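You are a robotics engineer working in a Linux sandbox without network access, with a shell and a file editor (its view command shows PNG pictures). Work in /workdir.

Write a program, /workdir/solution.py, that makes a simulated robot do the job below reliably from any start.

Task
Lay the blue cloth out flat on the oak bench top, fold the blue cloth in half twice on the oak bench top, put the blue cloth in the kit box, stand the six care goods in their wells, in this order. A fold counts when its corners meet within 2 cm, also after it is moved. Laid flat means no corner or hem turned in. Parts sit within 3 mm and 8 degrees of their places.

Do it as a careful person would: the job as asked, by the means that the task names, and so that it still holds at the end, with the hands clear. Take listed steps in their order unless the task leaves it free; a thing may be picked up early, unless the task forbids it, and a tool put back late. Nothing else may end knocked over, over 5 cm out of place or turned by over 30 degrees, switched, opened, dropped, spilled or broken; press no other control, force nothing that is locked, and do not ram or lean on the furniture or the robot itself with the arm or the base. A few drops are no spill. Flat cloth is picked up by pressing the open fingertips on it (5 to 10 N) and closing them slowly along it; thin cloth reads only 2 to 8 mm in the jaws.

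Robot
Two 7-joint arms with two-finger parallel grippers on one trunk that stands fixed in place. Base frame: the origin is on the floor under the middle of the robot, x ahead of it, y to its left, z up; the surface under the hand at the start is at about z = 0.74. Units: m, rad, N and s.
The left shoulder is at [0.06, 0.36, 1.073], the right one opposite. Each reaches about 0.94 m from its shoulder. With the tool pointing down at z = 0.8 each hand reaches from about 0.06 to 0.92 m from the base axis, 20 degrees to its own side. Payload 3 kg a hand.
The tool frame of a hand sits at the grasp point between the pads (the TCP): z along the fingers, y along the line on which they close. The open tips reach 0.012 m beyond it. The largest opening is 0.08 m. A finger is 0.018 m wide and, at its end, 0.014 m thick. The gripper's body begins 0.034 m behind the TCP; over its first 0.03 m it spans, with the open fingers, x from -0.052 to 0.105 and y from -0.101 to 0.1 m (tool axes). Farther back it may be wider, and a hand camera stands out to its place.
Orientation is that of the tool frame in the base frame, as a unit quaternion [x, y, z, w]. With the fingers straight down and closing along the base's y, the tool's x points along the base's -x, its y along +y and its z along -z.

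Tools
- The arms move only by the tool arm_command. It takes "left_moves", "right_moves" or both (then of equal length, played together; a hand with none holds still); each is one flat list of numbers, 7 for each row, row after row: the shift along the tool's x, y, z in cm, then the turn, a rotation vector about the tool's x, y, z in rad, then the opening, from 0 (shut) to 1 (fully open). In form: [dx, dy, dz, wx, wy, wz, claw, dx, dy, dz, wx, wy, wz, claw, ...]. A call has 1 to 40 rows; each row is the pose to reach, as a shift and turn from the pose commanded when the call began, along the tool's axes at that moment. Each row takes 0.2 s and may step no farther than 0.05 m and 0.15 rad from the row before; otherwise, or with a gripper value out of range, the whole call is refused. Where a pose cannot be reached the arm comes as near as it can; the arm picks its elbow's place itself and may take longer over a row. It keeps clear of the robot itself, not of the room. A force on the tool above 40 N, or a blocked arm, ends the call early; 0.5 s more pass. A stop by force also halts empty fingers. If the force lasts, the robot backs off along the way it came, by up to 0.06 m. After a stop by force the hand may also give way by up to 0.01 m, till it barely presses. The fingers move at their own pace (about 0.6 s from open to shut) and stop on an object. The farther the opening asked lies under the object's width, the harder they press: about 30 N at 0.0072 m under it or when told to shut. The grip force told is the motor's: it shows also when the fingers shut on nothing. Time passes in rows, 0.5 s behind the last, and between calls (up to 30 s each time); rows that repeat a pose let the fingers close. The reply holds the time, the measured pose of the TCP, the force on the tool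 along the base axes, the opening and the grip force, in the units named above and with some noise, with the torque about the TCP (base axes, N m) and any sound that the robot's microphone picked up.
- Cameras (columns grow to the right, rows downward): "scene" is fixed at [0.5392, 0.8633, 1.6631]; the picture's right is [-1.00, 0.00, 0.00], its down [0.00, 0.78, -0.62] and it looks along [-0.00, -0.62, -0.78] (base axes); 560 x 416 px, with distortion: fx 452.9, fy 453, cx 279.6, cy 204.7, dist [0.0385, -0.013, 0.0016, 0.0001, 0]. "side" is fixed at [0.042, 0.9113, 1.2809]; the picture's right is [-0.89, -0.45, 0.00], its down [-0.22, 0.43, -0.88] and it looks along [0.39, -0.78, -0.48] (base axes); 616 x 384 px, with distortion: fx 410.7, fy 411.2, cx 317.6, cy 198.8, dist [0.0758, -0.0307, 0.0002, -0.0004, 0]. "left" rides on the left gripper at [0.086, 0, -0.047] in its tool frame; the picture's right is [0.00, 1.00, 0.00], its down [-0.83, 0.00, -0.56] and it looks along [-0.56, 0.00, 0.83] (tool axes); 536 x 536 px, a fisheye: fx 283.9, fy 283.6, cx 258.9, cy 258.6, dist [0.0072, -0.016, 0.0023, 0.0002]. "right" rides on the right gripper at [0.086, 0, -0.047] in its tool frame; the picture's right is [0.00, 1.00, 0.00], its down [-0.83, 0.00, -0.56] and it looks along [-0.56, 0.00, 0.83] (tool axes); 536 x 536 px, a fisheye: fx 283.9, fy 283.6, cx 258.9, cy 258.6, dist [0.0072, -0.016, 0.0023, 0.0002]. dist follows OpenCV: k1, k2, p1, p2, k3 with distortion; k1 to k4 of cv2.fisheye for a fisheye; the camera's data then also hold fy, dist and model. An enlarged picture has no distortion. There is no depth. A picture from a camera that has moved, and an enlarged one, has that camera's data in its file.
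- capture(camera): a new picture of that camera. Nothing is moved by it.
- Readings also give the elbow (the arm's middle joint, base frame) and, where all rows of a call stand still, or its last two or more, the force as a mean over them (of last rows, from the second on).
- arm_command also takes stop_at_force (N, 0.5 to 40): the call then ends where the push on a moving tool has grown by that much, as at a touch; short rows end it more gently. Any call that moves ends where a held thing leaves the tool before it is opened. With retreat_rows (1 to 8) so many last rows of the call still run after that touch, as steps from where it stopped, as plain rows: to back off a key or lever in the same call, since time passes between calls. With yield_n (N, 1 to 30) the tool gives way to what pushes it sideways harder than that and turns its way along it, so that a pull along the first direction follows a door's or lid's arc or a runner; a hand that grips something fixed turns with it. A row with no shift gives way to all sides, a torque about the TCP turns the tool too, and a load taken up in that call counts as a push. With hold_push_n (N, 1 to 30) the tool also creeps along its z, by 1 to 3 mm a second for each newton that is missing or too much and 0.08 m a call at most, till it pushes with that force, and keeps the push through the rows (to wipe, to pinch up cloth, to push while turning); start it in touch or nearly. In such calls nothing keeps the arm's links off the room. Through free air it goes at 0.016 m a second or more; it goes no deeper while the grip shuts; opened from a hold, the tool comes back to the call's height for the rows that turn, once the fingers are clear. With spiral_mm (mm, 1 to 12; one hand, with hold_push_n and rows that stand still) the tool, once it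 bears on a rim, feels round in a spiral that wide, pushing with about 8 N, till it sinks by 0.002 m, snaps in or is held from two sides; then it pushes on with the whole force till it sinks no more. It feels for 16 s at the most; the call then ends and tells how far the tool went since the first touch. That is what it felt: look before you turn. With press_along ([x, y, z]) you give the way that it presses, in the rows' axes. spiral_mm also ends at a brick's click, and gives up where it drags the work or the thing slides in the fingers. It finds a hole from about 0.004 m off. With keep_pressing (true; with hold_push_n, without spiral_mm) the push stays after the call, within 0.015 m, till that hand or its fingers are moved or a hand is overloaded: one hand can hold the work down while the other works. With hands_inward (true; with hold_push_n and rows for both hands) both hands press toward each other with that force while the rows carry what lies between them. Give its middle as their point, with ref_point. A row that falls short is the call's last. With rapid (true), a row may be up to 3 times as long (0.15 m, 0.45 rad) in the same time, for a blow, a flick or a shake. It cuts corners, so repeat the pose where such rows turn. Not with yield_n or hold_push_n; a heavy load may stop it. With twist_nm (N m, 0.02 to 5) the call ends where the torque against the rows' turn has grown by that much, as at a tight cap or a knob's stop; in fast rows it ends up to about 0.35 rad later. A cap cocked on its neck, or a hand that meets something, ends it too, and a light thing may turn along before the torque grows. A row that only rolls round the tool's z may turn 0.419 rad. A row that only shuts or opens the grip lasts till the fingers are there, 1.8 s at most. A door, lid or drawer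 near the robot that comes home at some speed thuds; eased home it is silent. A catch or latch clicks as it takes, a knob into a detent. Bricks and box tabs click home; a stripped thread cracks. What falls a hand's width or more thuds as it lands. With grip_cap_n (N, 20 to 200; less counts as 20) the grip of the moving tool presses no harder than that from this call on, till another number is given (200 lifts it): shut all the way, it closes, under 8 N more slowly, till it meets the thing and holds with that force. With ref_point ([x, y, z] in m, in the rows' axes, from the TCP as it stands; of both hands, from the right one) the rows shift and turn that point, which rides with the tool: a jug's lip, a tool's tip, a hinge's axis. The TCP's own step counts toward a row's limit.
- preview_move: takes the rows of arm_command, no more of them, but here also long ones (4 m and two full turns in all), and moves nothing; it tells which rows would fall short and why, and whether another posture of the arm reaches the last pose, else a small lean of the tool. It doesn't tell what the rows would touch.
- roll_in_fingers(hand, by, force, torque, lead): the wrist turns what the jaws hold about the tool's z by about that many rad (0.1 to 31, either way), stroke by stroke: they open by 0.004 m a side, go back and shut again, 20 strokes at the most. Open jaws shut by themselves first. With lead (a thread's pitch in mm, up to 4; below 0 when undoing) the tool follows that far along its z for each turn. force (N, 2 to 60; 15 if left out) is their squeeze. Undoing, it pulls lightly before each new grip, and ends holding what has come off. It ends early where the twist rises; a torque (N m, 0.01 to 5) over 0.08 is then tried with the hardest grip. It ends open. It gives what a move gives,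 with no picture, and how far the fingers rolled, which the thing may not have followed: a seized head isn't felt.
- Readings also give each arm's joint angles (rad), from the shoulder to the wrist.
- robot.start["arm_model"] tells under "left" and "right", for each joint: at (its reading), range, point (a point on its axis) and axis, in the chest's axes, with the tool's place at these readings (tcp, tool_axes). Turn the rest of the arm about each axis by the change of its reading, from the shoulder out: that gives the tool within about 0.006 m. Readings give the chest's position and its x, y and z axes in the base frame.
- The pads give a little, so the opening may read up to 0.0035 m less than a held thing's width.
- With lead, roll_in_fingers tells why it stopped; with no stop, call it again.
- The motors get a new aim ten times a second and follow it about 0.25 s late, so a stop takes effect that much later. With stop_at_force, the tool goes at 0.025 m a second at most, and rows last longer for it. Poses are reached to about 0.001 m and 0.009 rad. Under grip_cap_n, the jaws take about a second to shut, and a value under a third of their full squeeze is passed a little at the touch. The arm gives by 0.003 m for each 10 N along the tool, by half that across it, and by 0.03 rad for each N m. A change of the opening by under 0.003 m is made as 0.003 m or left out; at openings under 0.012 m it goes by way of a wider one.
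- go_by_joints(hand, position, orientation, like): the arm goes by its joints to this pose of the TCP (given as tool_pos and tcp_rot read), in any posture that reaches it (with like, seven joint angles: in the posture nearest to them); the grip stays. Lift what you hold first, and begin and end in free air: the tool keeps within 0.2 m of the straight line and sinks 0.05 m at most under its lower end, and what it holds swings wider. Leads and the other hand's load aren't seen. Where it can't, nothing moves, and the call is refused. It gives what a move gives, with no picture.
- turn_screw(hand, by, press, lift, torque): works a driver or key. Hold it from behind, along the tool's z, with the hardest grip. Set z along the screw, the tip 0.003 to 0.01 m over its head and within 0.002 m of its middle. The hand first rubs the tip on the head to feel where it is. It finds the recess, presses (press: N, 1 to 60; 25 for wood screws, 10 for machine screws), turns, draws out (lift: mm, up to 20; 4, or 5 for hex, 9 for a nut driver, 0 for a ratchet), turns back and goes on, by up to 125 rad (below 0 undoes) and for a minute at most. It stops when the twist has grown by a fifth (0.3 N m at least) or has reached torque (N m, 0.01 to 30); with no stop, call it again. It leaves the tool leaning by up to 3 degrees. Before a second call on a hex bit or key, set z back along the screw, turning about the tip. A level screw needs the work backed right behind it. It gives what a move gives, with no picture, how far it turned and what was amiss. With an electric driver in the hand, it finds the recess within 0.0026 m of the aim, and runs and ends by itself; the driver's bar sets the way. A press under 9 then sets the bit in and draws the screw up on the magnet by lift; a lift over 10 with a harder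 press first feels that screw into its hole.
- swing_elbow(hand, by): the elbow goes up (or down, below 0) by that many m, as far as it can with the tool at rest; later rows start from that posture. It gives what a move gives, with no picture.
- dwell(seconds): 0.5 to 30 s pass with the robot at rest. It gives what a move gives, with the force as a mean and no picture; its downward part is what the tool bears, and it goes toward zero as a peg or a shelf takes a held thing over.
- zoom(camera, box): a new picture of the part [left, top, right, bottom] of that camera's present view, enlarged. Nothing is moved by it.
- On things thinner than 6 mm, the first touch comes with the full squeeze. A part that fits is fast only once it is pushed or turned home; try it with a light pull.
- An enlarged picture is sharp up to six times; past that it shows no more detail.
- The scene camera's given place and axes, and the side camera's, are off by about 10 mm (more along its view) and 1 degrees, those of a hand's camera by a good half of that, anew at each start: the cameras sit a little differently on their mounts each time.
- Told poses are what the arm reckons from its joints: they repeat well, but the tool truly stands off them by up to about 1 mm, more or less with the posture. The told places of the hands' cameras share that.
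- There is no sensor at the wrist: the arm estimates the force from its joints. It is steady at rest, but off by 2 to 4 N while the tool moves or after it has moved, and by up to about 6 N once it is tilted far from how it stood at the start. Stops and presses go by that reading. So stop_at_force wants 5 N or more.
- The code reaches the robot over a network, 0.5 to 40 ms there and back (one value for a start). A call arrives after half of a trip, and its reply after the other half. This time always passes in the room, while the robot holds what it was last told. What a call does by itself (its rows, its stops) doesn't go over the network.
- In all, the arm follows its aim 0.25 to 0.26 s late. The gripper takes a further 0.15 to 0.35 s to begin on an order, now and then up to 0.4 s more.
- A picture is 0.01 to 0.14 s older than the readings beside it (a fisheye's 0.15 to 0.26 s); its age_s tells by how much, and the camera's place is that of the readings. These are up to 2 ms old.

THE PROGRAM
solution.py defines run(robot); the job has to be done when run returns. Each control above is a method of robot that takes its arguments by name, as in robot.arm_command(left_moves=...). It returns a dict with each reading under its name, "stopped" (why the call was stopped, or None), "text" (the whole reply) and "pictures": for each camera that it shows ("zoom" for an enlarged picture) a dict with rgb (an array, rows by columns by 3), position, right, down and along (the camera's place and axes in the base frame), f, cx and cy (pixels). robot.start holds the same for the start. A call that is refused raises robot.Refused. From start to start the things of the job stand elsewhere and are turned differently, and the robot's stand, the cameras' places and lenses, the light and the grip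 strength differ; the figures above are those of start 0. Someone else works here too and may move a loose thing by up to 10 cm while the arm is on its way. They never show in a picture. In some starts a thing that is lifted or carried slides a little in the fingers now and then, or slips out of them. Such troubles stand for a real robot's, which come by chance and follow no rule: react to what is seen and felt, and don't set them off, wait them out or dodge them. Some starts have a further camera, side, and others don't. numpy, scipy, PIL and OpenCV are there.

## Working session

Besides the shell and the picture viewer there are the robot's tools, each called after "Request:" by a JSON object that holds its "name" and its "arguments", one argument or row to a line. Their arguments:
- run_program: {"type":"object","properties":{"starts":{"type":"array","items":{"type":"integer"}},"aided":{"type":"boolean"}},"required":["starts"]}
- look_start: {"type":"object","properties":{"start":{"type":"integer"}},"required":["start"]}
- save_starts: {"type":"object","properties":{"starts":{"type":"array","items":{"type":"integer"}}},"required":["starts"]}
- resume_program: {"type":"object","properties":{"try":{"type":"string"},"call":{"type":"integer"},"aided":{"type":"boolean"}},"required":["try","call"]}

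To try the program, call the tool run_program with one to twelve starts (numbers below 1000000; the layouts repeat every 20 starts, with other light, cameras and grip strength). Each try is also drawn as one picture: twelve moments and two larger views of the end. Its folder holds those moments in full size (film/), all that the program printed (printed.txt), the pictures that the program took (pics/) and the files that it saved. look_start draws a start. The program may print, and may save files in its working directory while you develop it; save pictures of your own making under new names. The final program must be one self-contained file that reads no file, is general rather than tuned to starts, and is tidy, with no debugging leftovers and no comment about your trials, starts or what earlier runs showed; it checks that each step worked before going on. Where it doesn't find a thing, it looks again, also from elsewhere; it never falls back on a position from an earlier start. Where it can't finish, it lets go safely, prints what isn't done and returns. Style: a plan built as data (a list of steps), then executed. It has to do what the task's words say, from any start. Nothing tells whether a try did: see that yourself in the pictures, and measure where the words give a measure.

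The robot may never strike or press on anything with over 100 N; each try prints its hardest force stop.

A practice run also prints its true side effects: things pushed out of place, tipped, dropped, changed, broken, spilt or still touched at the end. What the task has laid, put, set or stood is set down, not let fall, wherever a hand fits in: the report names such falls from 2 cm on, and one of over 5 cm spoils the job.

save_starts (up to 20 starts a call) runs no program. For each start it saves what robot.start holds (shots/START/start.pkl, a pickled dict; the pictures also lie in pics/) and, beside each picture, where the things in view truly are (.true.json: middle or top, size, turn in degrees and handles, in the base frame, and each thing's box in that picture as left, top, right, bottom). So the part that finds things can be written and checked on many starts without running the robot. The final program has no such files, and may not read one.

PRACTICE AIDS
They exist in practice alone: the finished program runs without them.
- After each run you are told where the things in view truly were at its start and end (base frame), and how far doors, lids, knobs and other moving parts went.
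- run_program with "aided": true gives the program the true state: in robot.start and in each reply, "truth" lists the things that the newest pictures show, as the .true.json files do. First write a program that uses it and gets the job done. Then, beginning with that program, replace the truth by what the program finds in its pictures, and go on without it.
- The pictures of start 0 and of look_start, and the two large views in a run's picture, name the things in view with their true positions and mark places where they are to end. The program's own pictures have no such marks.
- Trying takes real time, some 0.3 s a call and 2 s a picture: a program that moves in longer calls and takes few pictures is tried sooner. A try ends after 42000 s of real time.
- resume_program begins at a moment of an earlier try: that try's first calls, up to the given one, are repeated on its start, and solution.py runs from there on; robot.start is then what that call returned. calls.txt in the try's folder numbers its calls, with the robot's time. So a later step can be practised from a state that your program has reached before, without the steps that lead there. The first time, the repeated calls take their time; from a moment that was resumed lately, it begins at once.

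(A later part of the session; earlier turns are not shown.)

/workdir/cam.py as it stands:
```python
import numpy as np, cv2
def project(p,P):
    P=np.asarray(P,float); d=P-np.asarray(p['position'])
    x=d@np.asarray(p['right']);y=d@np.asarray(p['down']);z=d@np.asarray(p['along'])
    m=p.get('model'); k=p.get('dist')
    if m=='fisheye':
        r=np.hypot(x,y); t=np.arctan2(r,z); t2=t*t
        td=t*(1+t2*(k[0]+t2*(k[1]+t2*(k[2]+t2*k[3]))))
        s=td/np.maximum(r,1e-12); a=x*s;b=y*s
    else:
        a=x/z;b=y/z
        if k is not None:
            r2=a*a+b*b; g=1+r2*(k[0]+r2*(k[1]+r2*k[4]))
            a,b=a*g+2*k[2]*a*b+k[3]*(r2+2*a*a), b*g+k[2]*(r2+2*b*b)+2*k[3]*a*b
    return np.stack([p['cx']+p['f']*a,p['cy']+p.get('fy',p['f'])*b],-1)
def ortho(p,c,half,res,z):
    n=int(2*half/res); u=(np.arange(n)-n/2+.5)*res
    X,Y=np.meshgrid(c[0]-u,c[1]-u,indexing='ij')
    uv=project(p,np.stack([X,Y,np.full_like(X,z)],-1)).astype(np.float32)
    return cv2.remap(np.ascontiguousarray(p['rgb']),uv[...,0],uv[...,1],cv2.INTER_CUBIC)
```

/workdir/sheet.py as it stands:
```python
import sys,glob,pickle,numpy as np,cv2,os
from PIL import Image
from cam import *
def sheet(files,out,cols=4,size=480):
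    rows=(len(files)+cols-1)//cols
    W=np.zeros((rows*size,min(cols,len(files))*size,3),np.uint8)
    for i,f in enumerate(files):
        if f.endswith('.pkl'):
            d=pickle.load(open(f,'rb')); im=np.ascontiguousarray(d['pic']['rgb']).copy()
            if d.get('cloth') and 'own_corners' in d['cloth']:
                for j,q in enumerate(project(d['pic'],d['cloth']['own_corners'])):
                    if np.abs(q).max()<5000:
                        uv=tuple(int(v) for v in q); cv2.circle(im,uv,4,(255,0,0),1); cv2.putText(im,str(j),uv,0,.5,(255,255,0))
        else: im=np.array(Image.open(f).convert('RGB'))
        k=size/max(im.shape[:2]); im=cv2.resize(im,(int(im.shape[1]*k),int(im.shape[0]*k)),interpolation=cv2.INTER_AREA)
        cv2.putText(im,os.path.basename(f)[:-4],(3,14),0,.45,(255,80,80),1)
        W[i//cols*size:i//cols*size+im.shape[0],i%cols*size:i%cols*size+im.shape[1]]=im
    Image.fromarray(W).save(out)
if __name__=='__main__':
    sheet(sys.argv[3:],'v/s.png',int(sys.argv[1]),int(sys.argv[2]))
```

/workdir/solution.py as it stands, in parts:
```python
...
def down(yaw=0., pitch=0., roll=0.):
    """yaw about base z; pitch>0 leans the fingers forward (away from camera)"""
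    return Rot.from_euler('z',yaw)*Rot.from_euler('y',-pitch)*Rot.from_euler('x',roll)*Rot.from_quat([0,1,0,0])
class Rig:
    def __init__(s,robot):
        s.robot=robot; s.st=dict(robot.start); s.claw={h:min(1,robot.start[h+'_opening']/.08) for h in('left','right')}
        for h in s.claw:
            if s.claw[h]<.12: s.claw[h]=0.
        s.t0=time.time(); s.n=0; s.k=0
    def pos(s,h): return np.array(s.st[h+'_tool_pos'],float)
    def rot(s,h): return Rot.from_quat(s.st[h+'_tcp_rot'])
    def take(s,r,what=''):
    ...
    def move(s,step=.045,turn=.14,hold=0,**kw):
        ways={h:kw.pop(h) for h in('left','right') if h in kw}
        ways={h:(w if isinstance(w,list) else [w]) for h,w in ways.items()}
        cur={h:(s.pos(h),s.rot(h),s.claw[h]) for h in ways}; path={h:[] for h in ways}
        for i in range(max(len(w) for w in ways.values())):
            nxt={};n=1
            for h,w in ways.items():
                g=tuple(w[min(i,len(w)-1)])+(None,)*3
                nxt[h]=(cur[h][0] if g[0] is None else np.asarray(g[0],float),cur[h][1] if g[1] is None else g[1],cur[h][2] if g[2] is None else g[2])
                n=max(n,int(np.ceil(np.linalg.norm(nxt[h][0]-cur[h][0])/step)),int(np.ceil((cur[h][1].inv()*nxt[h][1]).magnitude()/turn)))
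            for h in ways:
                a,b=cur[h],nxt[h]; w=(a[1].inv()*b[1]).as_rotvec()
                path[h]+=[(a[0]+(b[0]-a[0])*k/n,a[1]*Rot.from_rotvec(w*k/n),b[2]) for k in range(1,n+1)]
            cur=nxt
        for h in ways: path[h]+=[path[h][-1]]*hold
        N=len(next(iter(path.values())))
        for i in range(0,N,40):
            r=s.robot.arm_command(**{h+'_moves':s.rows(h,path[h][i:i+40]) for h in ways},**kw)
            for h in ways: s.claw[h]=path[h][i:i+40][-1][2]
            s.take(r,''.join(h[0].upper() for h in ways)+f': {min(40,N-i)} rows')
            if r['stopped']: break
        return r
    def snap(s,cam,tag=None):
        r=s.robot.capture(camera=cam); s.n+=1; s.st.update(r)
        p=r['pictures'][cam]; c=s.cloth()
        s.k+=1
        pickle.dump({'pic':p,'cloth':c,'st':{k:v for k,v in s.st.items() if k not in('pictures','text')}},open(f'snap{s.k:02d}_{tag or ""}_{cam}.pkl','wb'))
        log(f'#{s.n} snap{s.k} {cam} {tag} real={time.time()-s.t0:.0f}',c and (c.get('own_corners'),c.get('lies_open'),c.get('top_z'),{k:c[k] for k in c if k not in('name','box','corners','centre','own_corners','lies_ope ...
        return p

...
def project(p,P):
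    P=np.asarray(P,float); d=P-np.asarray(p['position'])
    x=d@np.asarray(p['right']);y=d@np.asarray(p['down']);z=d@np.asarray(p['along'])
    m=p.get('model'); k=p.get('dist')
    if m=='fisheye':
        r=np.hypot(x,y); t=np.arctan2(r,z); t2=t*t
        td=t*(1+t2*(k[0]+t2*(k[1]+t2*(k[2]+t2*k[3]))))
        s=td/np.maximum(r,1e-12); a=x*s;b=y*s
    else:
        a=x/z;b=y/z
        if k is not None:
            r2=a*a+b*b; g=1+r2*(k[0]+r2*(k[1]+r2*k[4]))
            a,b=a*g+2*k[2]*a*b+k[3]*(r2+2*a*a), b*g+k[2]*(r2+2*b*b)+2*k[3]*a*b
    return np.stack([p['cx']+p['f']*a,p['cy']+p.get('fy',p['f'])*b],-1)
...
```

View /workdir/v/s.png

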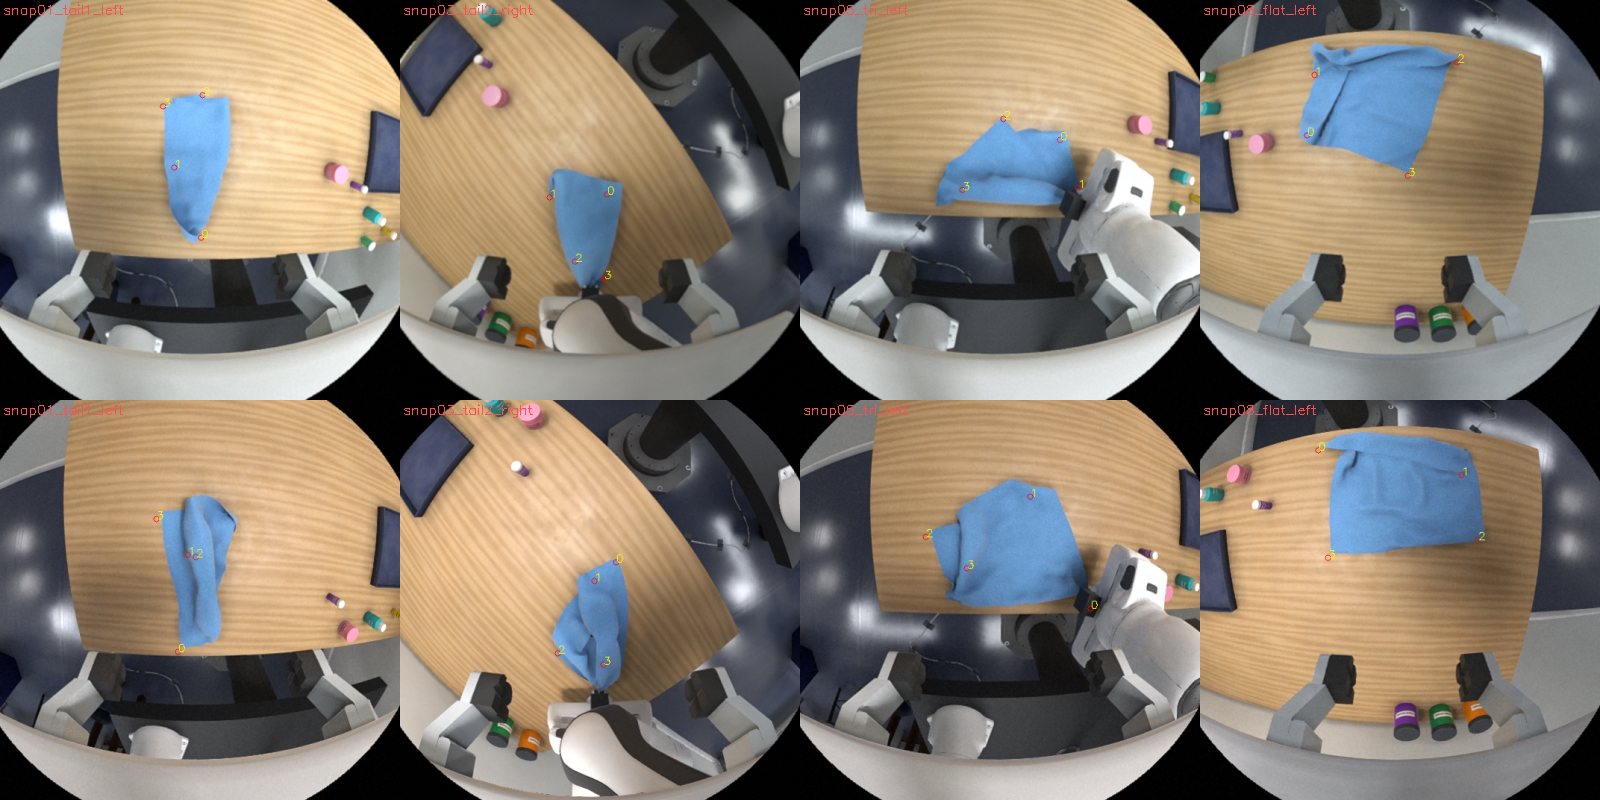

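```bash
mkdir -p /workdir/src && cd /workdir && cat > src/a_core.py <<'EOF'
"""Spread a cloth, fold it twice, put it in the kit box and stand six care goods in their wells."""
from collections import namedtuple
from itertools import combinations, permutations, product

import cv2
import numpy as np
from scipy.optimize import least_squares
from scipy.spatial.transform import Rotation

HANDS = ("left", "right")
SHOULDER = {"left": np.array([0.06, 0.36, 1.073]), "right": np.array([0.06, -0.36, 1.073])}
SIDE = {"left": 1, "right": -1}
BENCH_Z = 0.74
TIP = 0.012                     # the fingertips reach this far beyond the TCP
FULL_GAP = 0.08
CLEAR_Z = 0.90                  # a TCP this high passes over everything on the bench
CAMERA_ON_TOOL = np.array([0.086, 0.0, -0.047])

# yaw: the way the hand's camera faces; lean: the way the fingers point (rad); gap: jaw opening
Pose = namedtuple("Pose", "x y z yaw lean_x lean_y gap", defaults=(0.0, 0.0, 0.0, FULL_GAP))


class Trouble(Exception):
    """A motion or a step did not come out as planned."""


# ---------------------------------------------------------------- geometry

def unit(angle):
    return np.array([np.cos(angle), np.sin(angle)])


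def heading(v):
    return float(np.arctan2(v[1], v[0]))


def norm(v):
    return np.linalg.norm(v, axis=-1)


def wrap(angle, centre=0.0, period=2 * np.pi):
    return (angle - centre + period / 2) % period - period / 2 + centre


def at_height(xy, z):
    xy = np.asarray(xy, float)
    return np.concatenate([xy, np.broadcast_to(z, xy.shape[:-1])[..., None]], -1)


def xy_of(pose):
    return np.array(pose[:2])


def shifted(pose, by, dz=0.0):
    return pose._replace(x=pose.x + by[0], y=pose.y + by[1], z=pose.z + dz)


def rotation_of(pose):
    return (Rotation.from_rotvec([pose.lean_y, -pose.lean_x, 0])
            * Rotation.from_euler("z", pose.yaw) * Rotation.from_quat([0, 1, 0, 0]))


def middle_yaw(hand, xy):
    """The yaw at which the last joint is in the middle of its range."""
    return heading(np.asarray(xy) - SHOULDER[hand][:2]) - SIDE[hand] * np.pi / 4


def wrist_span(hand, pose):
    """Distance from shoulder to wrist with the elbow up."""
    along = rotation_of(pose).apply([0, 0, 1])
    flange = np.array(pose[:3]) - 0.21 * along - SHOULDER[hand]
    outward = at_height(unit(heading(flange)), 0.0)
    outward -= along * (outward @ along)
    return norm(flange - 0.088 * outward / norm(outward))


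def in_reach(hand, pose):
    return (0.225 < wrist_span(hand, pose) < 0.70
            and abs(pose.yaw - middle_yaw(hand, pose[:2])) < 2.65)


def view_pose(xy, yaw, height, lean=0.3):
    """The pose that puts the hand's camera at this height over xy, looking nearly straight down."""
    pose = Pose(0, 0, 0, yaw, *(-lean * unit(yaw)))
    x, y, z = at_height(xy, BENCH_Z + height) - rotation_of(pose).apply(CAMERA_ON_TOOL)
    return pose._replace(x=x, y=y, z=z)


# ---------------------------------------------------------------- cameras

class View:
    """A picture of a hand's fisheye camera, with the means to go between pixels and places."""

    def __init__(self, picture, mount=np.zeros(6)):
        self.picture = picture
        self.rgb = np.ascontiguousarray(picture["rgb"])
        told = np.array([picture[k] for k in ("right", "down", "along")], float).T
        self.origin = np.array(picture["position"], float) + told @ mount[:3]
        self.axes = told @ Rotation.from_rotvec(mount[3:]).as_matrix()
        self.focal = np.array([picture["f"], picture.get("fy", picture["f"])])
        self.centre = np.array([picture["cx"], picture["cy"]])
        self.lens = np.r_[picture["dist"][::-1], 1.0]

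    def pixels(self, points):
        d = (np.asarray(points, float) - self.origin) @ self.axes
        r = np.maximum(norm(d[..., :2]), 1e-9)
        angle = np.minimum(np.arctan2(r, d[..., 2]), 1.5)
        bent = angle * np.polyval(self.lens, angle ** 2)
        return self.centre + self.focal * d[..., :2] * (bent / r)[..., None]

    def rays(self, pixels):
        d = (np.asarray(pixels, float) - self.centre) / self.focal
        bent = np.maximum(norm(d), 1e-9)
        angle = bent
        for _ in range(5):
            angle = bent / np.polyval(self.lens, angle ** 2)
        return at_height(d * (np.sin(angle) / bent)[..., None], np.cos(angle)) @ self.axes.T

    def places(self, pixels, z):
        """Where the rays of these pixels meet the level plane at height z."""
        rays = self.rays(pixels)
        return self.origin[:2] + rays[..., :2] * (z - self.origin[2]) / np.minimum(rays[..., 2:], -1e-3)

    def sample(self, image, points):
        """The values of an image-sized array at a two-dimensional array of points."""
        uv = self.pixels(points).astype(np.float32)
        return cv2.remap(image, uv[..., 0], uv[..., 1], cv2.INTER_LINEAR)


# ---------------------------------------------------------------- arms

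class Arms:
    """Moves the hands through poses given in the base frame and keeps the latest readings."""

    def __init__(self, robot):
        self.robot = robot
        self.readings = dict(robot.start)
        self.asked_gap = {h: FULL_GAP if self.gap(h) > FULL_GAP / 2 else 0.0 for h in HANDS}
        self.mount = {h: np.zeros(6) for h in HANDS}

    def call(self, control, **arguments):
        try:
            reply = getattr(self.robot, control)(**arguments)
        except self.robot.Refused as refusal:
            raise Trouble(f"{control} was refused: {refusal}")
        self.readings.update(reply)
        return reply

    def gap(self, hand):
        return float(self.readings[hand + "_opening"])

    def force(self, hand):
        return np.array(self.readings[hand + "_force"], float)

    def pose(self, hand):
        position = self.readings[hand + "_tool_pos"]
        rotation = Rotation.from_quat(self.readings[hand + "_tcp_rot"])
        along = rotation.apply([0, 0, 1])
        lean = unit(heading(along)) * np.arctan2(norm(along[:2]), -along[2])
        upright = Rotation.from_rotvec([-lean[1], lean[0], 0]) * rotation
        yaw = wrap(heading(upright.apply([-1, 0, 0])), middle_yaw(hand, position[:2]))
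        return Pose(*position, yaw, *lean, self.asked_gap[hand])

    def look(self, hand):
        return View(self.call("capture", camera=hand)["pictures"][hand], self.mount[hand])

    def rows(self, hand, poses):
        now = self.pose(hand)
        back = rotation_of(now).inv()
        return [round(float(v), 5) for p in poses
                for v in (*back.apply(np.subtract(p[:3], now[:3])) * 100,
                          *(back * rotation_of(p)).as_rotvec(), np.clip(p.gap / FULL_GAP, 0, 1))]

    def move(self, ways, step=0.045, rest=0, **options):
        """Takes each hand through its list of poses, together. Returns why it stopped, or None."""
        last = {h: self.pose(h) for h in ways}
        paths = {h: [] for h in ways}
        for i in range(max(map(len, ways.values()))):
            goal = {h: way[min(i, len(way) - 1)] for h, way in ways.items()}
            change = {h: np.subtract(goal[h], last[h]) for h in ways}
            count = int(np.ceil(max(max(norm(c[:3]) / step, norm(c[3:6]) / 0.13, 1) for c in change.values())))
            for h in ways:
                paths[h] += [Pose(*(last[h] + change[h] * (k + 1) / count))._replace(gap=goal[h].gap)
                             for k in range(count)]
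            last = goal
        paths = {h: path + path[-1:] * rest for h, path in paths.items()}
        for i in range(0, max(map(len, paths.values())), 40):
            part = {h: path[i:i + 40] for h, path in paths.items()}
            reply = self.call("arm_command", **{h + "_moves": self.rows(h, part[h]) for h in ways}, **options)
            self.asked_gap.update({h: part[h][-1].gap for h in ways})
            if reply["stopped"]:
                return reply["stopped"]
        return None

    def go(self, ways, **options):
        """Like move, but the hands have to arrive."""
        stopped = self.move(ways, **options)
        if stopped:
            raise Trouble(f"stopped on the way: {stopped}")
        for hand, way in ways.items():
            miss = np.subtract(self.pose(hand), way[-1])
            if norm(miss[:3]) > 0.015 or norm(miss[3:6]) > 0.15:
                raise Trouble(f"the {hand} hand fell short")

    def route(self, hand, goal, height=CLEAR_Z):
        """Up, round the shoulder rather than past it, and down to the goal."""
        start = self.pose(hand)
        start = start._replace(z=max(start.z, height))
        end = goal._replace(z=max(goal.z, height))
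        hub = SHOULDER[hand][:2]
        half = Pose(*np.add(start, end) / 2)._replace(gap=goal.gap)
        out = xy_of(half) - hub
        radius = min(0.36, (norm(xy_of(start) - hub) + norm(xy_of(end) - hub)) / 2)
        return [start, shifted(half, unit(heading(out)) * max(0.0, radius - norm(out))), end, goal]

    def travel(self, goals, **options):
        self.go({h: self.route(h, goal) for h, goal in goals.items()}, **options)

    def set_gap(self, hands, gap, **options):
        self.move({h: [self.pose(h)._replace(gap=gap)] for h in hands}, **options)


def parked(hand):
    return Pose(0.42, 0.40 * SIDE[hand], 1.05)

EOF
cat > dev/hooks.py <<'EOF'

# ================= development hooks
import time as _time, pickle as _pickle
_T0=_time.time(); _N=[0,0]; _ARMS=[None]; TAG=['']
def log(*a):
    with open('log.txt','a') as f, np.printoptions(precision=4,suppress=True,linewidth=200): print(*a,file=f)
def truth(name):
    for t in _ARMS[0].readings.get('truth') or []:
        if t['name']==name: return t
_TR={}
_call=Arms.call
def _logged(self,control,**kw):
    _ARMS[0]=self
    try: r=_call(self,control,**kw)
    except Trouble as e:
        log('REFUSED',control,e); raise
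    _N[0]+=1
    for t in r.get('truth') or []: _TR[t['name']]=t
    if control in('capture','zoom'):
        _N[1]+=1; cam=kw['camera']; c=truth('blue cloth')
        _pickle.dump({'pic':r['pictures'][cam if control=='capture' else 'zoom'],'cloth':c,'mount':self.mount.get(cam),'truth':r.get('truth'),'st':{k:v for k,v in self.readings.items() if k not in('pictures','text','truth')}},open(f'snap{_N[1]:03d}_{TAG[0]}_{cam}.pkl','wb'))
        log(f'#{_N[0]} snap{_N[1]} {cam} {TAG[0]}',(c.get('own_corners'),c.get('lies_open'),c.get('top_z')) if c else '')
    else:
        hs=[h for h in HANDS if h+'_moves' in kw or kw.get('hand')==h]
        n=max([len(kw.get(h+'_moves',[]))//7 for h in HANDS])
        msg=f"#{_N[0]} {control if control!='arm_command' else ''} n={n} {({k:v for k,v in kw.items() if 'moves' not in k}) or ''} real={_time.time()-_T0:.0f} clk={r.get('clock')}"
        if control=='preview_move': msg+=' '+r['text']
        else:
            for h in hs: msg+=f" {h[0].upper()}={np.round(self.pose(h)[:6],4).tolist()} F={r.get(h+'_force')} o={r.get(h+'_opening')} g={r.get(h+'_gripper_force')}"
            if r.get('stopped'): msg+=' STOP '+str(r['stopped'])[:200]
            if 'spiral_mm' in kw: msg+=' TEXT '+r['text'][:400]
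        log(msg)
    return r
Arms.call=_logged
_STARTS={(0.6581,0.2306):0,(0.4804,0.0669):1,(0.483,0.0473):2,(0.5956,0.2632):3,(0.676,0.1743):4,(0.5148,0.1834):5,(0.4802,0.0689):6,(0.5914,0.1984):7,(0.4807,0.2654):8,(0.5423,0.1109):9,(0.6035,0.1539):10,(0.6719,0.0375):11,(0.5235,0.2892):12,(0.5981,0.2269):13,(0.5152,0.0684):14,(0.603,0.1384):15,(0.4085,-0.0387):16,(0.4698,0.2728):17,(0.6165,0.19):18,(0.4077,0.0501):19}
def start_id(robot):
    p=np.array(robot.start['left_tool_pos'][:2]); return min(_STARTS.items(),key=lambda kv:np.linalg.norm(p-kv[0]))[1]
def thing(robot,name):
    return [t for t in robot.start['truth'] if t['name']==name][0]
EOF
cat > dev/e5.py <<'EOF'
def run(robot):
    a=Arms(robot); B=np.array(thing(robot,'oak bench top')['top'][:2]); C=np.array(thing(robot,'blue cloth')['centre'][:2])
    def both(tag):
        TAG[0]=tag; a.look('left'); a.look('right')
    try:
        for k,(yaw,h) in enumerate([(0,.40),(np.pi/2,.30),(np.pi,.40)]):
            a.travel({hd:view_pose([.56,.26*SIDE[hd]],-SIDE[hd]*yaw,h) for hd in HANDS},rest=1); both(f'cal{k}')
        W=B+[-.09,-.323]
        a.travel({'left':view_pose(C,-np.pi,.32),'right':view_pose(W,np.pi,.22)},rest=1); both('near0')
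        a.travel({'left':view_pose(C+[0,.12],-np.pi/2,.25,0),'right':view_pose(W+[0,-.03],np.pi/2,.22)},rest=1); both('near1')
        a.travel({'left':view_pose(C,0,.32),'right':view_pose(W,0,.22)},rest=1); both('near2')
        TAG[0]='zoom'; a.call('zoom',camera='right',box=[100,40,420,360]); a.call('zoom',camera='left',box=[130,50,390,310])
        a.travel({'left':parked('left'),'right':view_pose([max(B[0]-.2,.38),B[1]-.35],0,.33)},rest=1); TAG[0]='goods0'; a.look('right')
        a.travel({'right':view_pose([max(B[0]-.2,.38),B[1]-.05],0,.33)},rest=1); TAG[0]='goods1'; a.look('right')
        a.travel({'right':Pose(.40,-.36,.9)})
        for p in [Pose(.33,-.36,.79),Pose(.30,-.36,.79),Pose(.27,-.36,.79),Pose(.27,-.36,.79,0,-.4),Pose(.85,-.36,.76),Pose(.87,-.36,.76),Pose(.42,.2,1.05),Pose(.42,.12,1.05)]:
            log(p,wrist_span('right',p)); a.call('preview_move',right_moves=a.rows('right',[p]))
    except Trouble as e: log('TROUBLE',e)
EOF
cat src/a_core.py dev/hooks.py dev/e5.py > solution.py; python3 -c "
import solution as s, kin, numpy as np
print(kin.M['right']['range'])
for p in [s.Pose(.33,-.36,.79),s.Pose(.30,-.36,.79),s.Pose(.27,-.36,.79),s.Pose(.27,-.36,.79,0,-.4),s.Pose(.85,-.36,.755),s.Pose(.4,-.36,.9),s.Pose(.36,-.36,.9),s.Pose(.3,-.36,1.05),s.Pose(.8,-.36,1.05)]:
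    q,e,a,pts=kin.ik('right',np.array(p[:3]),s.rotation_of(p)); print(p[:5],round(s.wrist_span('right',p),3),np.round(q,2),round(e,4),round(np.linalg.norm(pts[5]-s.SHOULDER['right']),3))
"
```

```text
[[-2.86234, 2.86234], [-1.72788, 1.72788], [-2.86234, 2.86234], [0.10472, 3.03687], [-2.86234, 2.86234], [-0.57596, 3.12414], [-3.64774, 2.07694]]
(0.33, -0.36, 0.79, 0.0, 0.0) 0.196 [ 0.34  0.09 -0.11  3.04  0.74  0.02 -0.52] 0.0001 0.213
(0.3, -0.36, 0.79, 0.0, 0.0) 0.169 [ 0.65  0.1  -0.28  3.04  1.28  0.03 -0.91] 0.0004 0.213
(0.27, -0.36, 0.79, 0.0, 0.0) 0.142 [ 0.13  0.1   0.29  3.04  1.65 -0.03 -1.23] 0.0008 0.213
(0.27, -0.36, 0.79, 0, -0.4) 0.218 [ 0.02  0.01 -0.02  3.02  0.    0.51 -0.  ] 0.0 0.218
(0.85, -0.36, 0.755, 0.0, 0.0) 0.71 [ 0.    1.3  -0.01  0.78  0.01  1.06 -0.  ] 0.0 0.711
(0.4, -0.36, 0.9, 0.0, 0.0) 0.255 [ 0.02 -0.29 -0.02  2.91 -0.01  0.52  0.01] 0.0 0.254
(0.36, -0.36, 0.9, 0.0, 0.0) 0.215 [ 0.01 -0.43 -0.02  3.03 -0.02  0.54  0.01] 0.0 0.215
(0.3, -0.36, 1.05, 0.0, 0.0) 0.241 [ 0.02 -1.08 -0.02  2.96 -0.02  1.26  0.02] 0.0 0.239
(0.8, -0.36, 1.05, 0.0, 0.0) 0.678 [ 0.01  0.66 -0.01  1.16  0.01  1.32 -0.  ] 0.0 0.677
```

Request:
{"name": "run_program", "arguments": {
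  "starts": [0,1,2,3,5,7,8,11,12,15,16,17],
  "aided": true
}}

```text
start 0: the program ran to its end; ended at 28 s after 33 calls; force stops 0; side effects: none; picture: runs/006_start0/film.png
truly, at the start (base frame, m): blue cloth middle [0.616, 0.327, 0.76], its own corners [[0.531, 0.369, 0.746], [0.606, 0.312, 0.741], [0.586, 0.267, 0.743], [0.659, 0.414, 0.741]], 24% lying open; oak bench top top [0.69, -0.04, 0.74], turned -90.0 degrees; kit box top [0.6, -0.218, 0.744], turned -90.0 degrees; teal wash bottle middle [0.465, -0.134, 0.775], turned -50.0 degrees; yellow wax stick middle [0.522, -0.01, 0.768], turned 143.0 degrees; pink polish jar middle [0.406, -0.254, 0.761], turned -122.0 degrees; red dusting brush middle [0.379, -0.425, 0.768], turned 6.0 degrees; green silk reel middle [0.481, -0.507, 0.763], turned 149.0 degrees; purple pearl vial middle [0.374, -0.196, 0.765], turned 101.0 degrees; navy kit box middle [0.6, -0.27, 0.753], turned -90.0 degrees; purple seed bead jar middle [0.975, 0.28, 0.782], turned -81.0 degrees
truly, at the end (base frame, m): blue cloth middle [0.616, 0.327, 0.76], its own corners [[0.531, 0.369, 0.746], [0.606, 0.312, 0.741], [0.586, 0.267, 0.743], [0.659, 0.414, 0.741]], 24% lying open; oak bench top top [0.69, -0.04, 0.74], turned -90.0 degrees; kit box top [0.6, -0.218, 0.744], turned -90.0 degrees; teal wash bottle middle [0.465, -0.134, 0.775], turned -50.0 degrees; yellow wax stick middle [0.522, -0.01, 0.768], turned 143.0 degrees; pink polish jar middle [0.406, -0.254, 0.761], turned -122.0 degrees; red dusting brush middle [0.379, -0.425, 0.768], turned 6.0 degrees; green silk reel middle [0.481, -0.507, 0.763], turned 149.0 degrees; purple pearl vial middle [0.374, -0.196, 0.765], turned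 101.0 degrees; navy kit box middle [0.6, -0.27, 0.753], turned -90.0 degrees

start 1: the program ran to its end; ended at 30 s after 33 calls; force stops 0; side effects: none; picture: runs/006_start1/film.png
truly, at the start (base frame, m): blue cloth middle [0.677, 0.166, 0.76], its own corners [[0.602, 0.236, 0.744], [0.647, 0.173, 0.743], [0.642, 0.098, 0.772], [0.762, 0.228, 0.741]], 25% lying open; oak bench top top [0.74, -0.14, 0.74], turned -90.0 degrees; kit box top [0.65, -0.318, 0.744], turned -90.0 degrees; teal wash bottle middle [0.498, -0.26, 0.775], turned -16.0 degrees; yellow wax stick middle [0.443, -0.365, 0.768], turned 30.0 degrees; pink polish jar middle [0.594, -0.109, 0.761], turned 7.0 degrees; red dusting brush middle [0.512, -0.447, 0.768], turned 33.0 degrees; green silk reel middle [0.418, -0.279, 0.763], turned 161.0 degrees; purple pearl vial middle [0.568, -0.182, 0.765], turned 167.0 degrees; navy kit box middle [0.65, -0.37, 0.753], turned -90.0 degrees
truly, at the end (base frame, m): blue cloth middle [0.677, 0.166, 0.76], its own corners [[0.602, 0.236, 0.744], [0.647, 0.173, 0.743], [0.642, 0.098, 0.772], [0.762, 0.228, 0.741]], 25% lying open; oak bench top top [0.74, -0.14, 0.74], turned -90.0 degrees; kit box top [0.65, -0.318, 0.744], turned -90.0 degrees; teal wash bottle middle [0.498, -0.26, 0.775], turned -16.0 degrees; yellow wax stick middle [0.443, -0.365, 0.768], turned 30.0 degrees; pink polish jar middle [0.594, -0.109, 0.761], turned 7.0 degrees; red dusting brush middle [0.512, -0.447, 0.768], turned 33.0 degrees; green silk reel middle [0.418, -0.279, 0.763], turned 161.0 degrees; purple pearl vial middle [0.568, -0.182, 0.765], turned 167.0 degrees; navy kit box middle [0.65, -0.37, 0.753], turned -90.0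 degrees

start 2: the program ran to its end; ended at 29 s after 33 calls; force stops 0; side effects: none; picture: runs/006_start2/film.png
truly, at the start (base frame, m): blue cloth middle [0.53, 0.279, 0.759], its own corners [[0.459, 0.334, 0.76], [0.521, 0.277, 0.74], [0.5, 0.222, 0.742], [0.576, 0.364, 0.741]], 26% lying open; oak bench top top [0.59, -0.09, 0.74], turned -90.0 degrees; kit box top [0.5, -0.268, 0.744], turned -90.0 degrees; teal wash bottle middle [0.283, -0.321, 0.775], turned 44.0 degrees; yellow wax stick middle [0.377, -0.058, 0.768], turned -34.0 degrees; pink polish jar middle [0.299, -0.205, 0.761], turned 108.0 degrees; red dusting brush middle [0.355, -0.404, 0.768], turned 11.0 degrees; green silk reel middle [0.36, -0.578, 0.763], turned 87.0 degrees; purple pearl vial middle [0.33, -0.513, 0.765], turned -81.0 degrees; navy kit box middle [0.5, -0.32, 0.753], turned -90.0 degrees
truly, at the end (base frame, m): blue cloth middle [0.53, 0.279, 0.759], its own corners [[0.459, 0.334, 0.76], [0.521, 0.277, 0.74], [0.5, 0.222, 0.742], [0.576, 0.364, 0.741]], 26% lying open; oak bench top top [0.59, -0.09, 0.74], turned -90.0 degrees; kit box top [0.5, -0.268, 0.744], turned -90.0 degrees; teal wash bottle middle [0.283, -0.321, 0.775], turned 44.0 degrees; yellow wax stick middle [0.377, -0.058, 0.768], turned -34.0 degrees; pink polish jar middle [0.299, -0.205, 0.761], turned 108.0 degrees; red dusting brush middle [0.355, -0.404, 0.768], turned 11.0 degrees; green silk reel middle [0.36, -0.578, 0.763], turned 87.0 degrees; purple pearl vial middle [0.33, -0.513, 0.765], turned -81.0 degrees; navy kit box middle [0.5, -0.32, 0.753], turned -90.0 degrees

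start 3: the program ran to its end; ended at 29 s after 33 calls; force stops 0; side effects: none; picture: runs/006_start3/film.png
truly, at the start (base frame, m): blue cloth middle [0.566, 0.358, 0.76], its own corners [[0.463, 0.354, 0.749], [0.539, 0.319, 0.743], [0.6, 0.264, 0.757], [0.611, 0.438, 0.741]], 25% lying open; oak bench top top [0.69, 0.01, 0.74], turned -90.0 degrees; kit box top [0.6, -0.168, 0.744], turned -90.0 degrees; teal wash bottle middle [0.383, -0.354, 0.775], turned 135.0 degrees; yellow wax stick middle [0.533, -0.441, 0.768], turned 7.0 degrees; pink polish jar middle [0.516, 0.053, 0.761], turned -88.0 degrees; red dusting brush middle [0.371, -0.238, 0.768], turned -4.0 degrees; green silk reel middle [0.455, -0.262, 0.763], turned 111.0 degrees; purple pearl vial middle [0.405, -0.305, 0.765], turned -14.0 degrees; navy kit box middle [0.6, -0.22, 0.753], turned -90.0 degrees
truly, at the end (base frame, m): blue cloth middle [0.566, 0.358, 0.76], its own corners [[0.463, 0.354, 0.749], [0.539, 0.319, 0.743], [0.6, 0.264, 0.757], [0.611, 0.438, 0.741]], 25% lying open; oak bench top top [0.69, 0.01, 0.74], turned -90.0 degrees; kit box top [0.6, -0.168, 0.744], turned -90.0 degrees; teal wash bottle middle [0.383, -0.354, 0.775], turned 135.0 degrees; yellow wax stick middle [0.533, -0.441, 0.768], turned 7.0 degrees; pink polish jar middle [0.516, 0.053, 0.761], turned -88.0 degrees; red dusting brush middle [0.371, -0.238, 0.768], turned -4.0 degrees; green silk reel middle [0.455, -0.262, 0.763], turned 111.0 degrees; purple pearl vial middle [0.405, -0.305, 0.765], turned -14.0 degrees; navy kit box middle [0.6, -0.22, 0.753], turned -90.0 degrees

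start 5: the program ran to its end; ended at 28 s after 33 calls; force stops 0; side effects: none; picture: runs/006_start5/film.png
truly, at the start (base frame, m): blue cloth middle [0.547, 0.423, 0.757], its own corners [[0.471, 0.487, 0.746], [0.535, 0.417, 0.74], [0.527, 0.293, 0.741], [0.634, 0.503, 0.741]], 32% lying open; oak bench top top [0.64, 0.06, 0.74], turned -90.0 degrees; kit box top [0.55, -0.118, 0.744], turned -90.0 degrees; teal wash bottle middle [0.33, -0.331, 0.775], turned 81.0 degrees; yellow wax stick middle [0.417, -0.362, 0.768], turned 157.0 degrees; pink polish jar middle [0.388, -0.159, 0.761], turned -132.0 degrees; red dusting brush middle [0.49, -0.429, 0.768], turned 26.0 degrees; green silk reel middle [0.33, -0.229, 0.763], turned 24.0 degrees; purple pearl vial middle [0.412, 0.035, 0.765], turned -66.0 degrees; navy kit box middle [0.55, -0.17, 0.753], turned -90.0 degrees
truly, at the end (base frame, m): blue cloth middle [0.547, 0.423, 0.757], its own corners [[0.471, 0.487, 0.746], [0.535, 0.417, 0.74], [0.527, 0.293, 0.741], [0.634, 0.503, 0.741]], 32% lying open; oak bench top top [0.64, 0.06, 0.74], turned -90.0 degrees; kit box top [0.55, -0.118, 0.744], turned -90.0 degrees; teal wash bottle middle [0.33, -0.331, 0.775], turned 81.0 degrees; yellow wax stick middle [0.417, -0.362, 0.768], turned 157.0 degrees; pink polish jar middle [0.388, -0.159, 0.761], turned -132.0 degrees; red dusting brush middle [0.49, -0.429, 0.768], turned 26.0 degrees; green silk reel middle [0.33, -0.229, 0.763], turned 24.0 degrees; purple pearl vial middle [0.412, 0.035, 0.765], turned -66.0 degrees; navy kit box middle [0.55, -0.17, 0.753], turned -90.0 degrees

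start 7: the program ran to its end; ended at 28 s after 33 calls; force stops 0; side effects: none; picture: runs/006_start7/film.png
truly, at the start (base frame, m): blue cloth middle [0.534, 0.314, 0.757], its own corners [[0.43, 0.328, 0.745], [0.517, 0.303, 0.741], [0.589, 0.198, 0.742], [0.58, 0.395, 0.741]], 30% lying open; oak bench top top [0.59, -0.09, 0.74], turned -90.0 degrees; kit box top [0.5, -0.268, 0.744], turned -90.0 degrees; teal wash bottle middle [0.292, -0.108, 0.775], turned 39.0 degrees; yellow wax stick middle [0.282, -0.403, 0.768], turned 43.0 degrees; pink polish jar middle [0.32, -0.32, 0.761], turned 63.0 degrees; red dusting brush middle [0.402, -0.496, 0.768], turned 13.0 degrees; green silk reel middle [0.301, -0.252, 0.763], turned 32.0 degrees; purple pearl vial middle [0.361, -0.07, 0.765], turned -60.0 degrees; navy kit box middle [0.5, -0.32, 0.753], turned -90.0 degrees; purple seed bead jar middle [0.875, 0.23, 0.782], turned -81.0 degrees; green seed bead jar middle [0.885, 0.32, 0.782], turned -90.0 degrees; orange seed bead jar middle [0.87, 0.41, 0.782], turned -99.0 degrees
truly, at the end (base frame, m): blue cloth middle [0.534, 0.314, 0.757], its own corners [[0.43, 0.328, 0.745], [0.517, 0.303, 0.741], [0.589, 0.198, 0.742], [0.58, 0.395, 0.741]], 30% lying open; oak bench top top [0.59, -0.09, 0.74], turned -90.0 degrees; kit box top [0.5, -0.268, 0.744], turned -90.0 degrees; teal wash bottle middle [0.292, -0.108, 0.775], turned 39.0 degrees; yellow wax stick middle [0.282, -0.403, 0.768], turned 43.0 degrees; pink polish jar middle [0.32, -0.32, 0.761], turned 63.0 degrees; red dusting brush middle [0.402, -0.496, 0.768], turned 13.0 degrees; green silk reel middle [0.301, -0.252, 0.763], turned 32.0 degrees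; purple pearl vial middle [0.361, -0.07, 0.765], turned -60.0 degrees; navy kit box middle [0.5, -0.32, 0.753], turned -90.0 degrees

start 8: the program ran to its end; ended at 29 s after 33 calls; force stops 0; side effects: none; picture: runs/006_start8/film.png
truly, at the start (base frame, m): blue cloth middle [0.451, 0.435, 0.758], its own corners [[0.351, 0.44, 0.751], [0.434, 0.422, 0.741], [0.473, 0.364, 0.755], [0.446, 0.542, 0.741]], 29% lying open; oak bench top top [0.54, 0.06, 0.74], turned -90.0 degrees; kit box top [0.45, -0.118, 0.744], turned -90.0 degrees; teal wash bottle middle [0.269, 0.069, 0.775], turned 47.0 degrees; yellow wax stick middle [0.306, -0.005, 0.768], turned -146.0 degrees; pink polish jar middle [0.29, -0.191, 0.761], turned 88.0 degrees; red dusting brush middle [0.396, -0.369, 0.768], turned 3.0 degrees; green silk reel middle [0.315, -0.313, 0.763], turned 177.0 degrees; purple pearl vial middle [0.255, -0.276, 0.765], turned 146.0 degrees; navy kit box middle [0.45, -0.17, 0.753], turned -90.0 degrees
truly, at the end (base frame, m): blue cloth middle [0.451, 0.435, 0.758], its own corners [[0.351, 0.44, 0.751], [0.434, 0.422, 0.741], [0.473, 0.364, 0.755], [0.446, 0.542, 0.741]], 29% lying open; oak bench top top [0.54, 0.06, 0.74], turned -90.0 degrees; kit box top [0.45, -0.118, 0.744], turned -90.0 degrees; teal wash bottle middle [0.269, 0.069, 0.775], turned 47.0 degrees; yellow wax stick middle [0.306, -0.005, 0.768], turned -146.0 degrees; pink polish jar middle [0.29, -0.191, 0.761], turned 88.0 degrees; red dusting brush middle [0.396, -0.369, 0.768], turned 3.0 degrees; green silk reel middle [0.315, -0.313, 0.763], turned 177.0 degrees; purple pearl vial middle [0.255, -0.276, 0.765], turned 146.0 degrees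; navy kit box middle [0.45, -0.17, 0.753], turned -90.0 degrees

start 11: the program ran to its end; ended at 28 s after 33 calls; force stops 0; side effects: none; picture: runs/006_start11/film.png
truly, at the start (base frame, m): blue cloth middle [0.533, 0.17, 0.757], its own corners [[0.439, 0.212, 0.746], [0.51, 0.169, 0.742], [0.549, 0.03, 0.742], [0.609, 0.223, 0.741]], 31% lying open; oak bench top top [0.64, -0.14, 0.74], turned -90.0 degrees; kit box top [0.55, -0.318, 0.744], turned -90.0 degrees; teal wash bottle middle [0.34, -0.265, 0.775], turned -128.0 degrees; yellow wax stick middle [0.326, -0.553, 0.768], turned -123.0 degrees; pink polish jar middle [0.409, -0.449, 0.761], turned 142.0 degrees; red dusting brush middle [0.374, -0.387, 0.768], turned -31.0 degrees; green silk reel middle [0.375, -0.648, 0.763], turned -165.0 degrees; purple pearl vial middle [0.455, -0.073, 0.765], turned -166.0 degrees; navy kit box middle [0.55, -0.37, 0.753], turned -90.0 degrees; purple seed bead jar middle [0.925, 0.18, 0.782], turned -81.0 degrees; green seed bead jar middle [0.935, 0.27, 0.782], turned -90.0 degrees
truly, at the end (base frame, m): blue cloth middle [0.533, 0.17, 0.757], its own corners [[0.439, 0.212, 0.746], [0.51, 0.169, 0.742], [0.549, 0.03, 0.742], [0.609, 0.223, 0.741]], 31% lying open; oak bench top top [0.64, -0.14, 0.74], turned -90.0 degrees; kit box top [0.55, -0.318, 0.744], turned -90.0 degrees; teal wash bottle middle [0.34, -0.265, 0.775], turned -128.0 degrees; yellow wax stick middle [0.326, -0.553, 0.768], turned -123.0 degrees; pink polish jar middle [0.409, -0.449, 0.761], turned 142.0 degrees; red dusting brush middle [0.374, -0.387, 0.768], turned -31.0 degrees; green silk reel middle [0.375, -0.648, 0.763], turned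 -165.0 degrees; purple pearl vial middle [0.455, -0.073, 0.765], turned -166.0 degrees; navy kit box middle [0.55, -0.37, 0.753], turned -90.0 degrees

start 12: the program ran to its end; ended at 29 s after 33 calls; force stops 0; side effects: none; picture: runs/006_start12/film.png
truly, at the start (base frame, m): blue cloth middle [0.696, 0.382, 0.759], its own corners [[0.611, 0.443, 0.751], [0.672, 0.391, 0.741], [0.667, 0.324, 0.753], [0.773, 0.479, 0.741]], 32% lying open; oak bench top top [0.79, 0.01, 0.74], turned -90.0 degrees; kit box top [0.7, -0.168, 0.744], turned -90.0 degrees; teal wash bottle middle [0.643, 0.089, 0.775], turned 47.0 degrees; yellow wax stick middle [0.518, -0.219, 0.768], turned 27.0 degrees; pink polish jar middle [0.568, -0.428, 0.761], turned 144.0 degrees; red dusting brush middle [0.514, -0.387, 0.768], turned 4.0 degrees; green silk reel middle [0.552, -0.097, 0.763], turned 155.0 degrees; purple pearl vial middle [0.483, -0.304, 0.765], turned -70.0 degrees; navy kit box middle [0.7, -0.22, 0.753], turned -90.0 degrees
truly, at the end (base frame, m): blue cloth middle [0.696, 0.382, 0.759], its own corners [[0.611, 0.443, 0.751], [0.672, 0.391, 0.741], [0.667, 0.324, 0.753], [0.773, 0.479, 0.741]], 32% lying open; oak bench top top [0.79, 0.01, 0.74], turned -90.0 degrees; kit box top [0.7, -0.168, 0.744], turned -90.0 degrees; teal wash bottle middle [0.643, 0.089, 0.775], turned 47.0 degrees; yellow wax stick middle [0.518, -0.219, 0.768], turned 27.0 degrees; pink polish jar middle [0.568, -0.428, 0.761], turned 144.0 degrees; red dusting brush middle [0.514, -0.387, 0.768], turned 4.0 degrees; green silk reel middle [0.552, -0.097, 0.763], turned 155.0 degrees; purple pearl vial middle [0.483, -0.304, 0.765], turned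 -70.0 degrees; navy kit box middle [0.7, -0.22, 0.753], turned -90.0 degrees

start 15: the program ran to its end; ended at 29 s after 33 calls; force stops 0; side effects: none; picture: runs/006_start15/film.png
truly, at the start (base frame, m): blue cloth middle [0.677, 0.316, 0.76], its own corners [[0.601, 0.383, 0.754], [0.661, 0.314, 0.742], [0.638, 0.249, 0.754], [0.753, 0.364, 0.741]], 25% lying open; oak bench top top [0.79, -0.04, 0.74], turned -90.0 degrees; kit box top [0.7, -0.218, 0.744], turned -90.0 degrees; teal wash bottle middle [0.629, -0.538, 0.775], turned 134.0 degrees; yellow wax stick middle [0.567, -0.274, 0.768], turned 173.0 degrees; pink polish jar middle [0.503, -0.189, 0.761], turned -16.0 degrees; red dusting brush middle [0.473, -0.366, 0.768], turned 14.0 degrees; green silk reel middle [0.614, -0.08, 0.763], turned 30.0 degrees; purple pearl vial middle [0.569, -0.452, 0.765], turned 172.0 degrees; navy kit box middle [0.7, -0.27, 0.753], turned -90.0 degrees
truly, at the end (base frame, m): blue cloth middle [0.677, 0.316, 0.76], its own corners [[0.601, 0.383, 0.754], [0.661, 0.314, 0.742], [0.638, 0.249, 0.754], [0.753, 0.364, 0.741]], 25% lying open; oak bench top top [0.79, -0.04, 0.74], turned -90.0 degrees; kit box top [0.7, -0.218, 0.744], turned -90.0 degrees; teal wash bottle middle [0.629, -0.538, 0.775], turned 134.0 degrees; yellow wax stick middle [0.567, -0.274, 0.768], turned 173.0 degrees; pink polish jar middle [0.503, -0.189, 0.761], turned -16.0 degrees; red dusting brush middle [0.473, -0.366, 0.768], turned 14.0 degrees; green silk reel middle [0.614, -0.08, 0.763], turned 30.0 degrees; purple pearl vial middle [0.569, -0.452, 0.765], turned 172.0 degrees; navy kit box middle [0.7, -0.27, 0.753], turned -90.0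 degrees

start 16: the program ran to its end; ended at 31 s after 33 calls; force stops 0; side effects: none; picture: runs/006_start16/film.png
truly, at the start (base frame, m): blue cloth middle [0.58, 0.122, 0.759], its own corners [[0.49, 0.161, 0.746], [0.555, 0.113, 0.741], [0.558, 0.06, 0.741], [0.643, 0.226, 0.742]], 28% lying open; oak bench top top [0.64, -0.19, 0.74], turned -90.0 degrees; kit box top [0.55, -0.368, 0.744], turned -90.0 degrees; teal wash bottle middle [0.397, -0.269, 0.775], turned -92.0 degrees; yellow wax stick middle [0.33, -0.369, 0.768], turned 71.0 degrees; pink polish jar middle [0.39, -0.493, 0.761], turned 126.0 degrees; red dusting brush middle [0.488, -0.602, 0.768], turned -29.0 degrees; green silk reel middle [0.382, -0.63, 0.763], turned -2.0 degrees; purple pearl vial middle [0.423, -0.76, 0.765], turned -21.0 degrees; navy kit box middle [0.55, -0.42, 0.753], turned -90.0 degrees
truly, at the end (base frame, m): blue cloth middle [0.58, 0.122, 0.759], its own corners [[0.49, 0.161, 0.746], [0.555, 0.113, 0.741], [0.558, 0.06, 0.741], [0.643, 0.226, 0.742]], 28% lying open; oak bench top top [0.64, -0.19, 0.74], turned -90.0 degrees; kit box top [0.55, -0.368, 0.744], turned -90.0 degrees; teal wash bottle middle [0.397, -0.269, 0.775], turned -92.0 degrees; yellow wax stick middle [0.33, -0.369, 0.768], turned 71.0 degrees; pink polish jar middle [0.39, -0.493, 0.761], turned 126.0 degrees; red dusting brush middle [0.488, -0.602, 0.768], turned -29.0 degrees; green silk reel middle [0.382, -0.63, 0.763], turned -2.0 degrees; purple pearl vial middle [0.423, -0.76, 0.765], turned -21.0 degrees; navy kit box middle [0.55, -0.42, 0.753], turned -90.0 degrees

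start 17: the program ran to its end; ended at 29 s after 33 calls; force stops 0; side effects: none; picture: runs/006_start17/film.png
truly, at the start (base frame, m): blue cloth middle [0.541, 0.432, 0.757], its own corners [[0.441, 0.451, 0.766], [0.514, 0.42, 0.742], [0.547, 0.33, 0.755], [0.595, 0.526, 0.741]], 27% lying open; oak bench top top [0.64, 0.06, 0.74], turned -90.0 degrees; kit box top [0.55, -0.118, 0.744], turned -90.0 degrees; teal wash bottle middle [0.382, -0.184, 0.775], turned -36.0 degrees; yellow wax stick middle [0.518, -0.381, 0.768], turned 64.0 degrees; pink polish jar middle [0.429, 0.098, 0.761], turned 82.0 degrees; red dusting brush middle [0.475, -0.379, 0.768], turned -8.0 degrees; green silk reel middle [0.386, -0.44, 0.763], turned -28.0 degrees; purple pearl vial middle [0.439, -0.375, 0.765], turned 109.0 degrees; navy kit box middle [0.55, -0.17, 0.753], turned -90.0 degrees
truly, at the end (base frame, m): blue cloth middle [0.541, 0.432, 0.757], its own corners [[0.441, 0.451, 0.766], [0.514, 0.42, 0.742], [0.547, 0.33, 0.755], [0.595, 0.526, 0.741]], 27% lying open; oak bench top top [0.64, 0.06, 0.74], turned -90.0 degrees; kit box top [0.55, -0.118, 0.744], turned -90.0 degrees; teal wash bottle middle [0.382, -0.184, 0.775], turned -36.0 degrees; yellow wax stick middle [0.518, -0.381, 0.768], turned 64.0 degrees; pink polish jar middle [0.429, 0.098, 0.761], turned 82.0 degrees; red dusting brush middle [0.475, -0.379, 0.768], turned -8.0 degrees; green silk reel middle [0.386, -0.44, 0.763], turned -28.0 degrees; purple pearl vial middle [0.439, -0.375, 0.765], turned 109.0 degrees; navy kit box middle [0.55, -0.17, 0.753], turned -90.0 degrees
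```

```bash
cd /workdir; tail -n 18 runs/006_start8/log.txt | cut -c1-420; grep -l TROUBLE runs/006*/log.txt; python3 sheet.py 5 330 runs/006_start0/snap*.pkl 2>&1 | tail -3
```

```text
#24 snap16 right goods1 ([[0.351, 0.44, 0.751], [0.434, 0.422, 0.741], [0.473, 0.364, 0.755], [0.446, 0.542, 0.741]], 0.29, 0.79)
#25  n=12  real=66 clk=28.7 R=[0.4006, -0.3599, 0.9008, -0.002, 0.002, 0.002] F=[-1.2, 0.9, -0.2] o=0.08 g=0.0
Pose(x=0.33, y=-0.36, z=0.79, yaw=0.0, lean_x=0.0, lean_y=0.0, gap=0.08) 0.19609436503887612
#26 preview_move n=1  real=67 clk=None every row is in reach
Pose(x=0.3, y=-0.36, z=0.79, yaw=0.0, lean_x=0.0, lean_y=0.0, gap=0.08) 0.16862087652482416
#27 preview_move n=1  real=67 clk=None every row is in reach
Pose(x=0.27, y=-0.36, z=0.79, yaw=0.0, lean_x=0.0, lean_y=0.0, gap=0.08) 0.14217243052012582
#28 preview_move n=1  real=68 clk=None right hand would fall short: row 1 (row 1: joint 4 at its end (1 is at the shoulder); short by 0.054 m and 0.0 rad; another posture of the arm reaches the last pose)
Pose(x=0.27, y=-0.36, z=0.79, yaw=0, lean_x=-0.4, lean_y=0.0, gap=0.08) 0.21786194002712853
#29 preview_move n=1  real=68 clk=None every row is in reach
Pose(x=0.85, y=-0.36, z=0.76, yaw=0.0, lean_x=0.0, lean_y=0.0, gap=0.08) 0.7095160322360589
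#30 preview_move n=1  real=68 clk=None every row is in reach
Pose(x=0.87, y=-0.36, z=0.76, yaw=0.0, lean_x=0.0, lean_y=0.0, gap=0.08) 0.7293099478273967
#31 preview_move n=1  real=69 clk=None right hand would fall short: row 1 (row 1: the arm is stretched; short by 0.011 m and 0.0 rad; no clear posture reaches the last pose from here; it does with the tool turned by [0.0, -0.524, 0.0] rad about the base axes)
Pose(x=0.42, y=0.2, z=1.05, yaw=0.0, lean_x=0.0, lean_y=0.0, gap=0.08) 0.6072429896518062
#32 preview_move n=1  real=69 clk=None every row is in reach
Pose(x=0.42, y=0.12, z=1.05, yaw=0.0, lean_x=0.0, lean_y=0.0, gap=0.08) 0.5450807279660509
#33 preview_move n=1  real=69 clk=None every row is in reach
```

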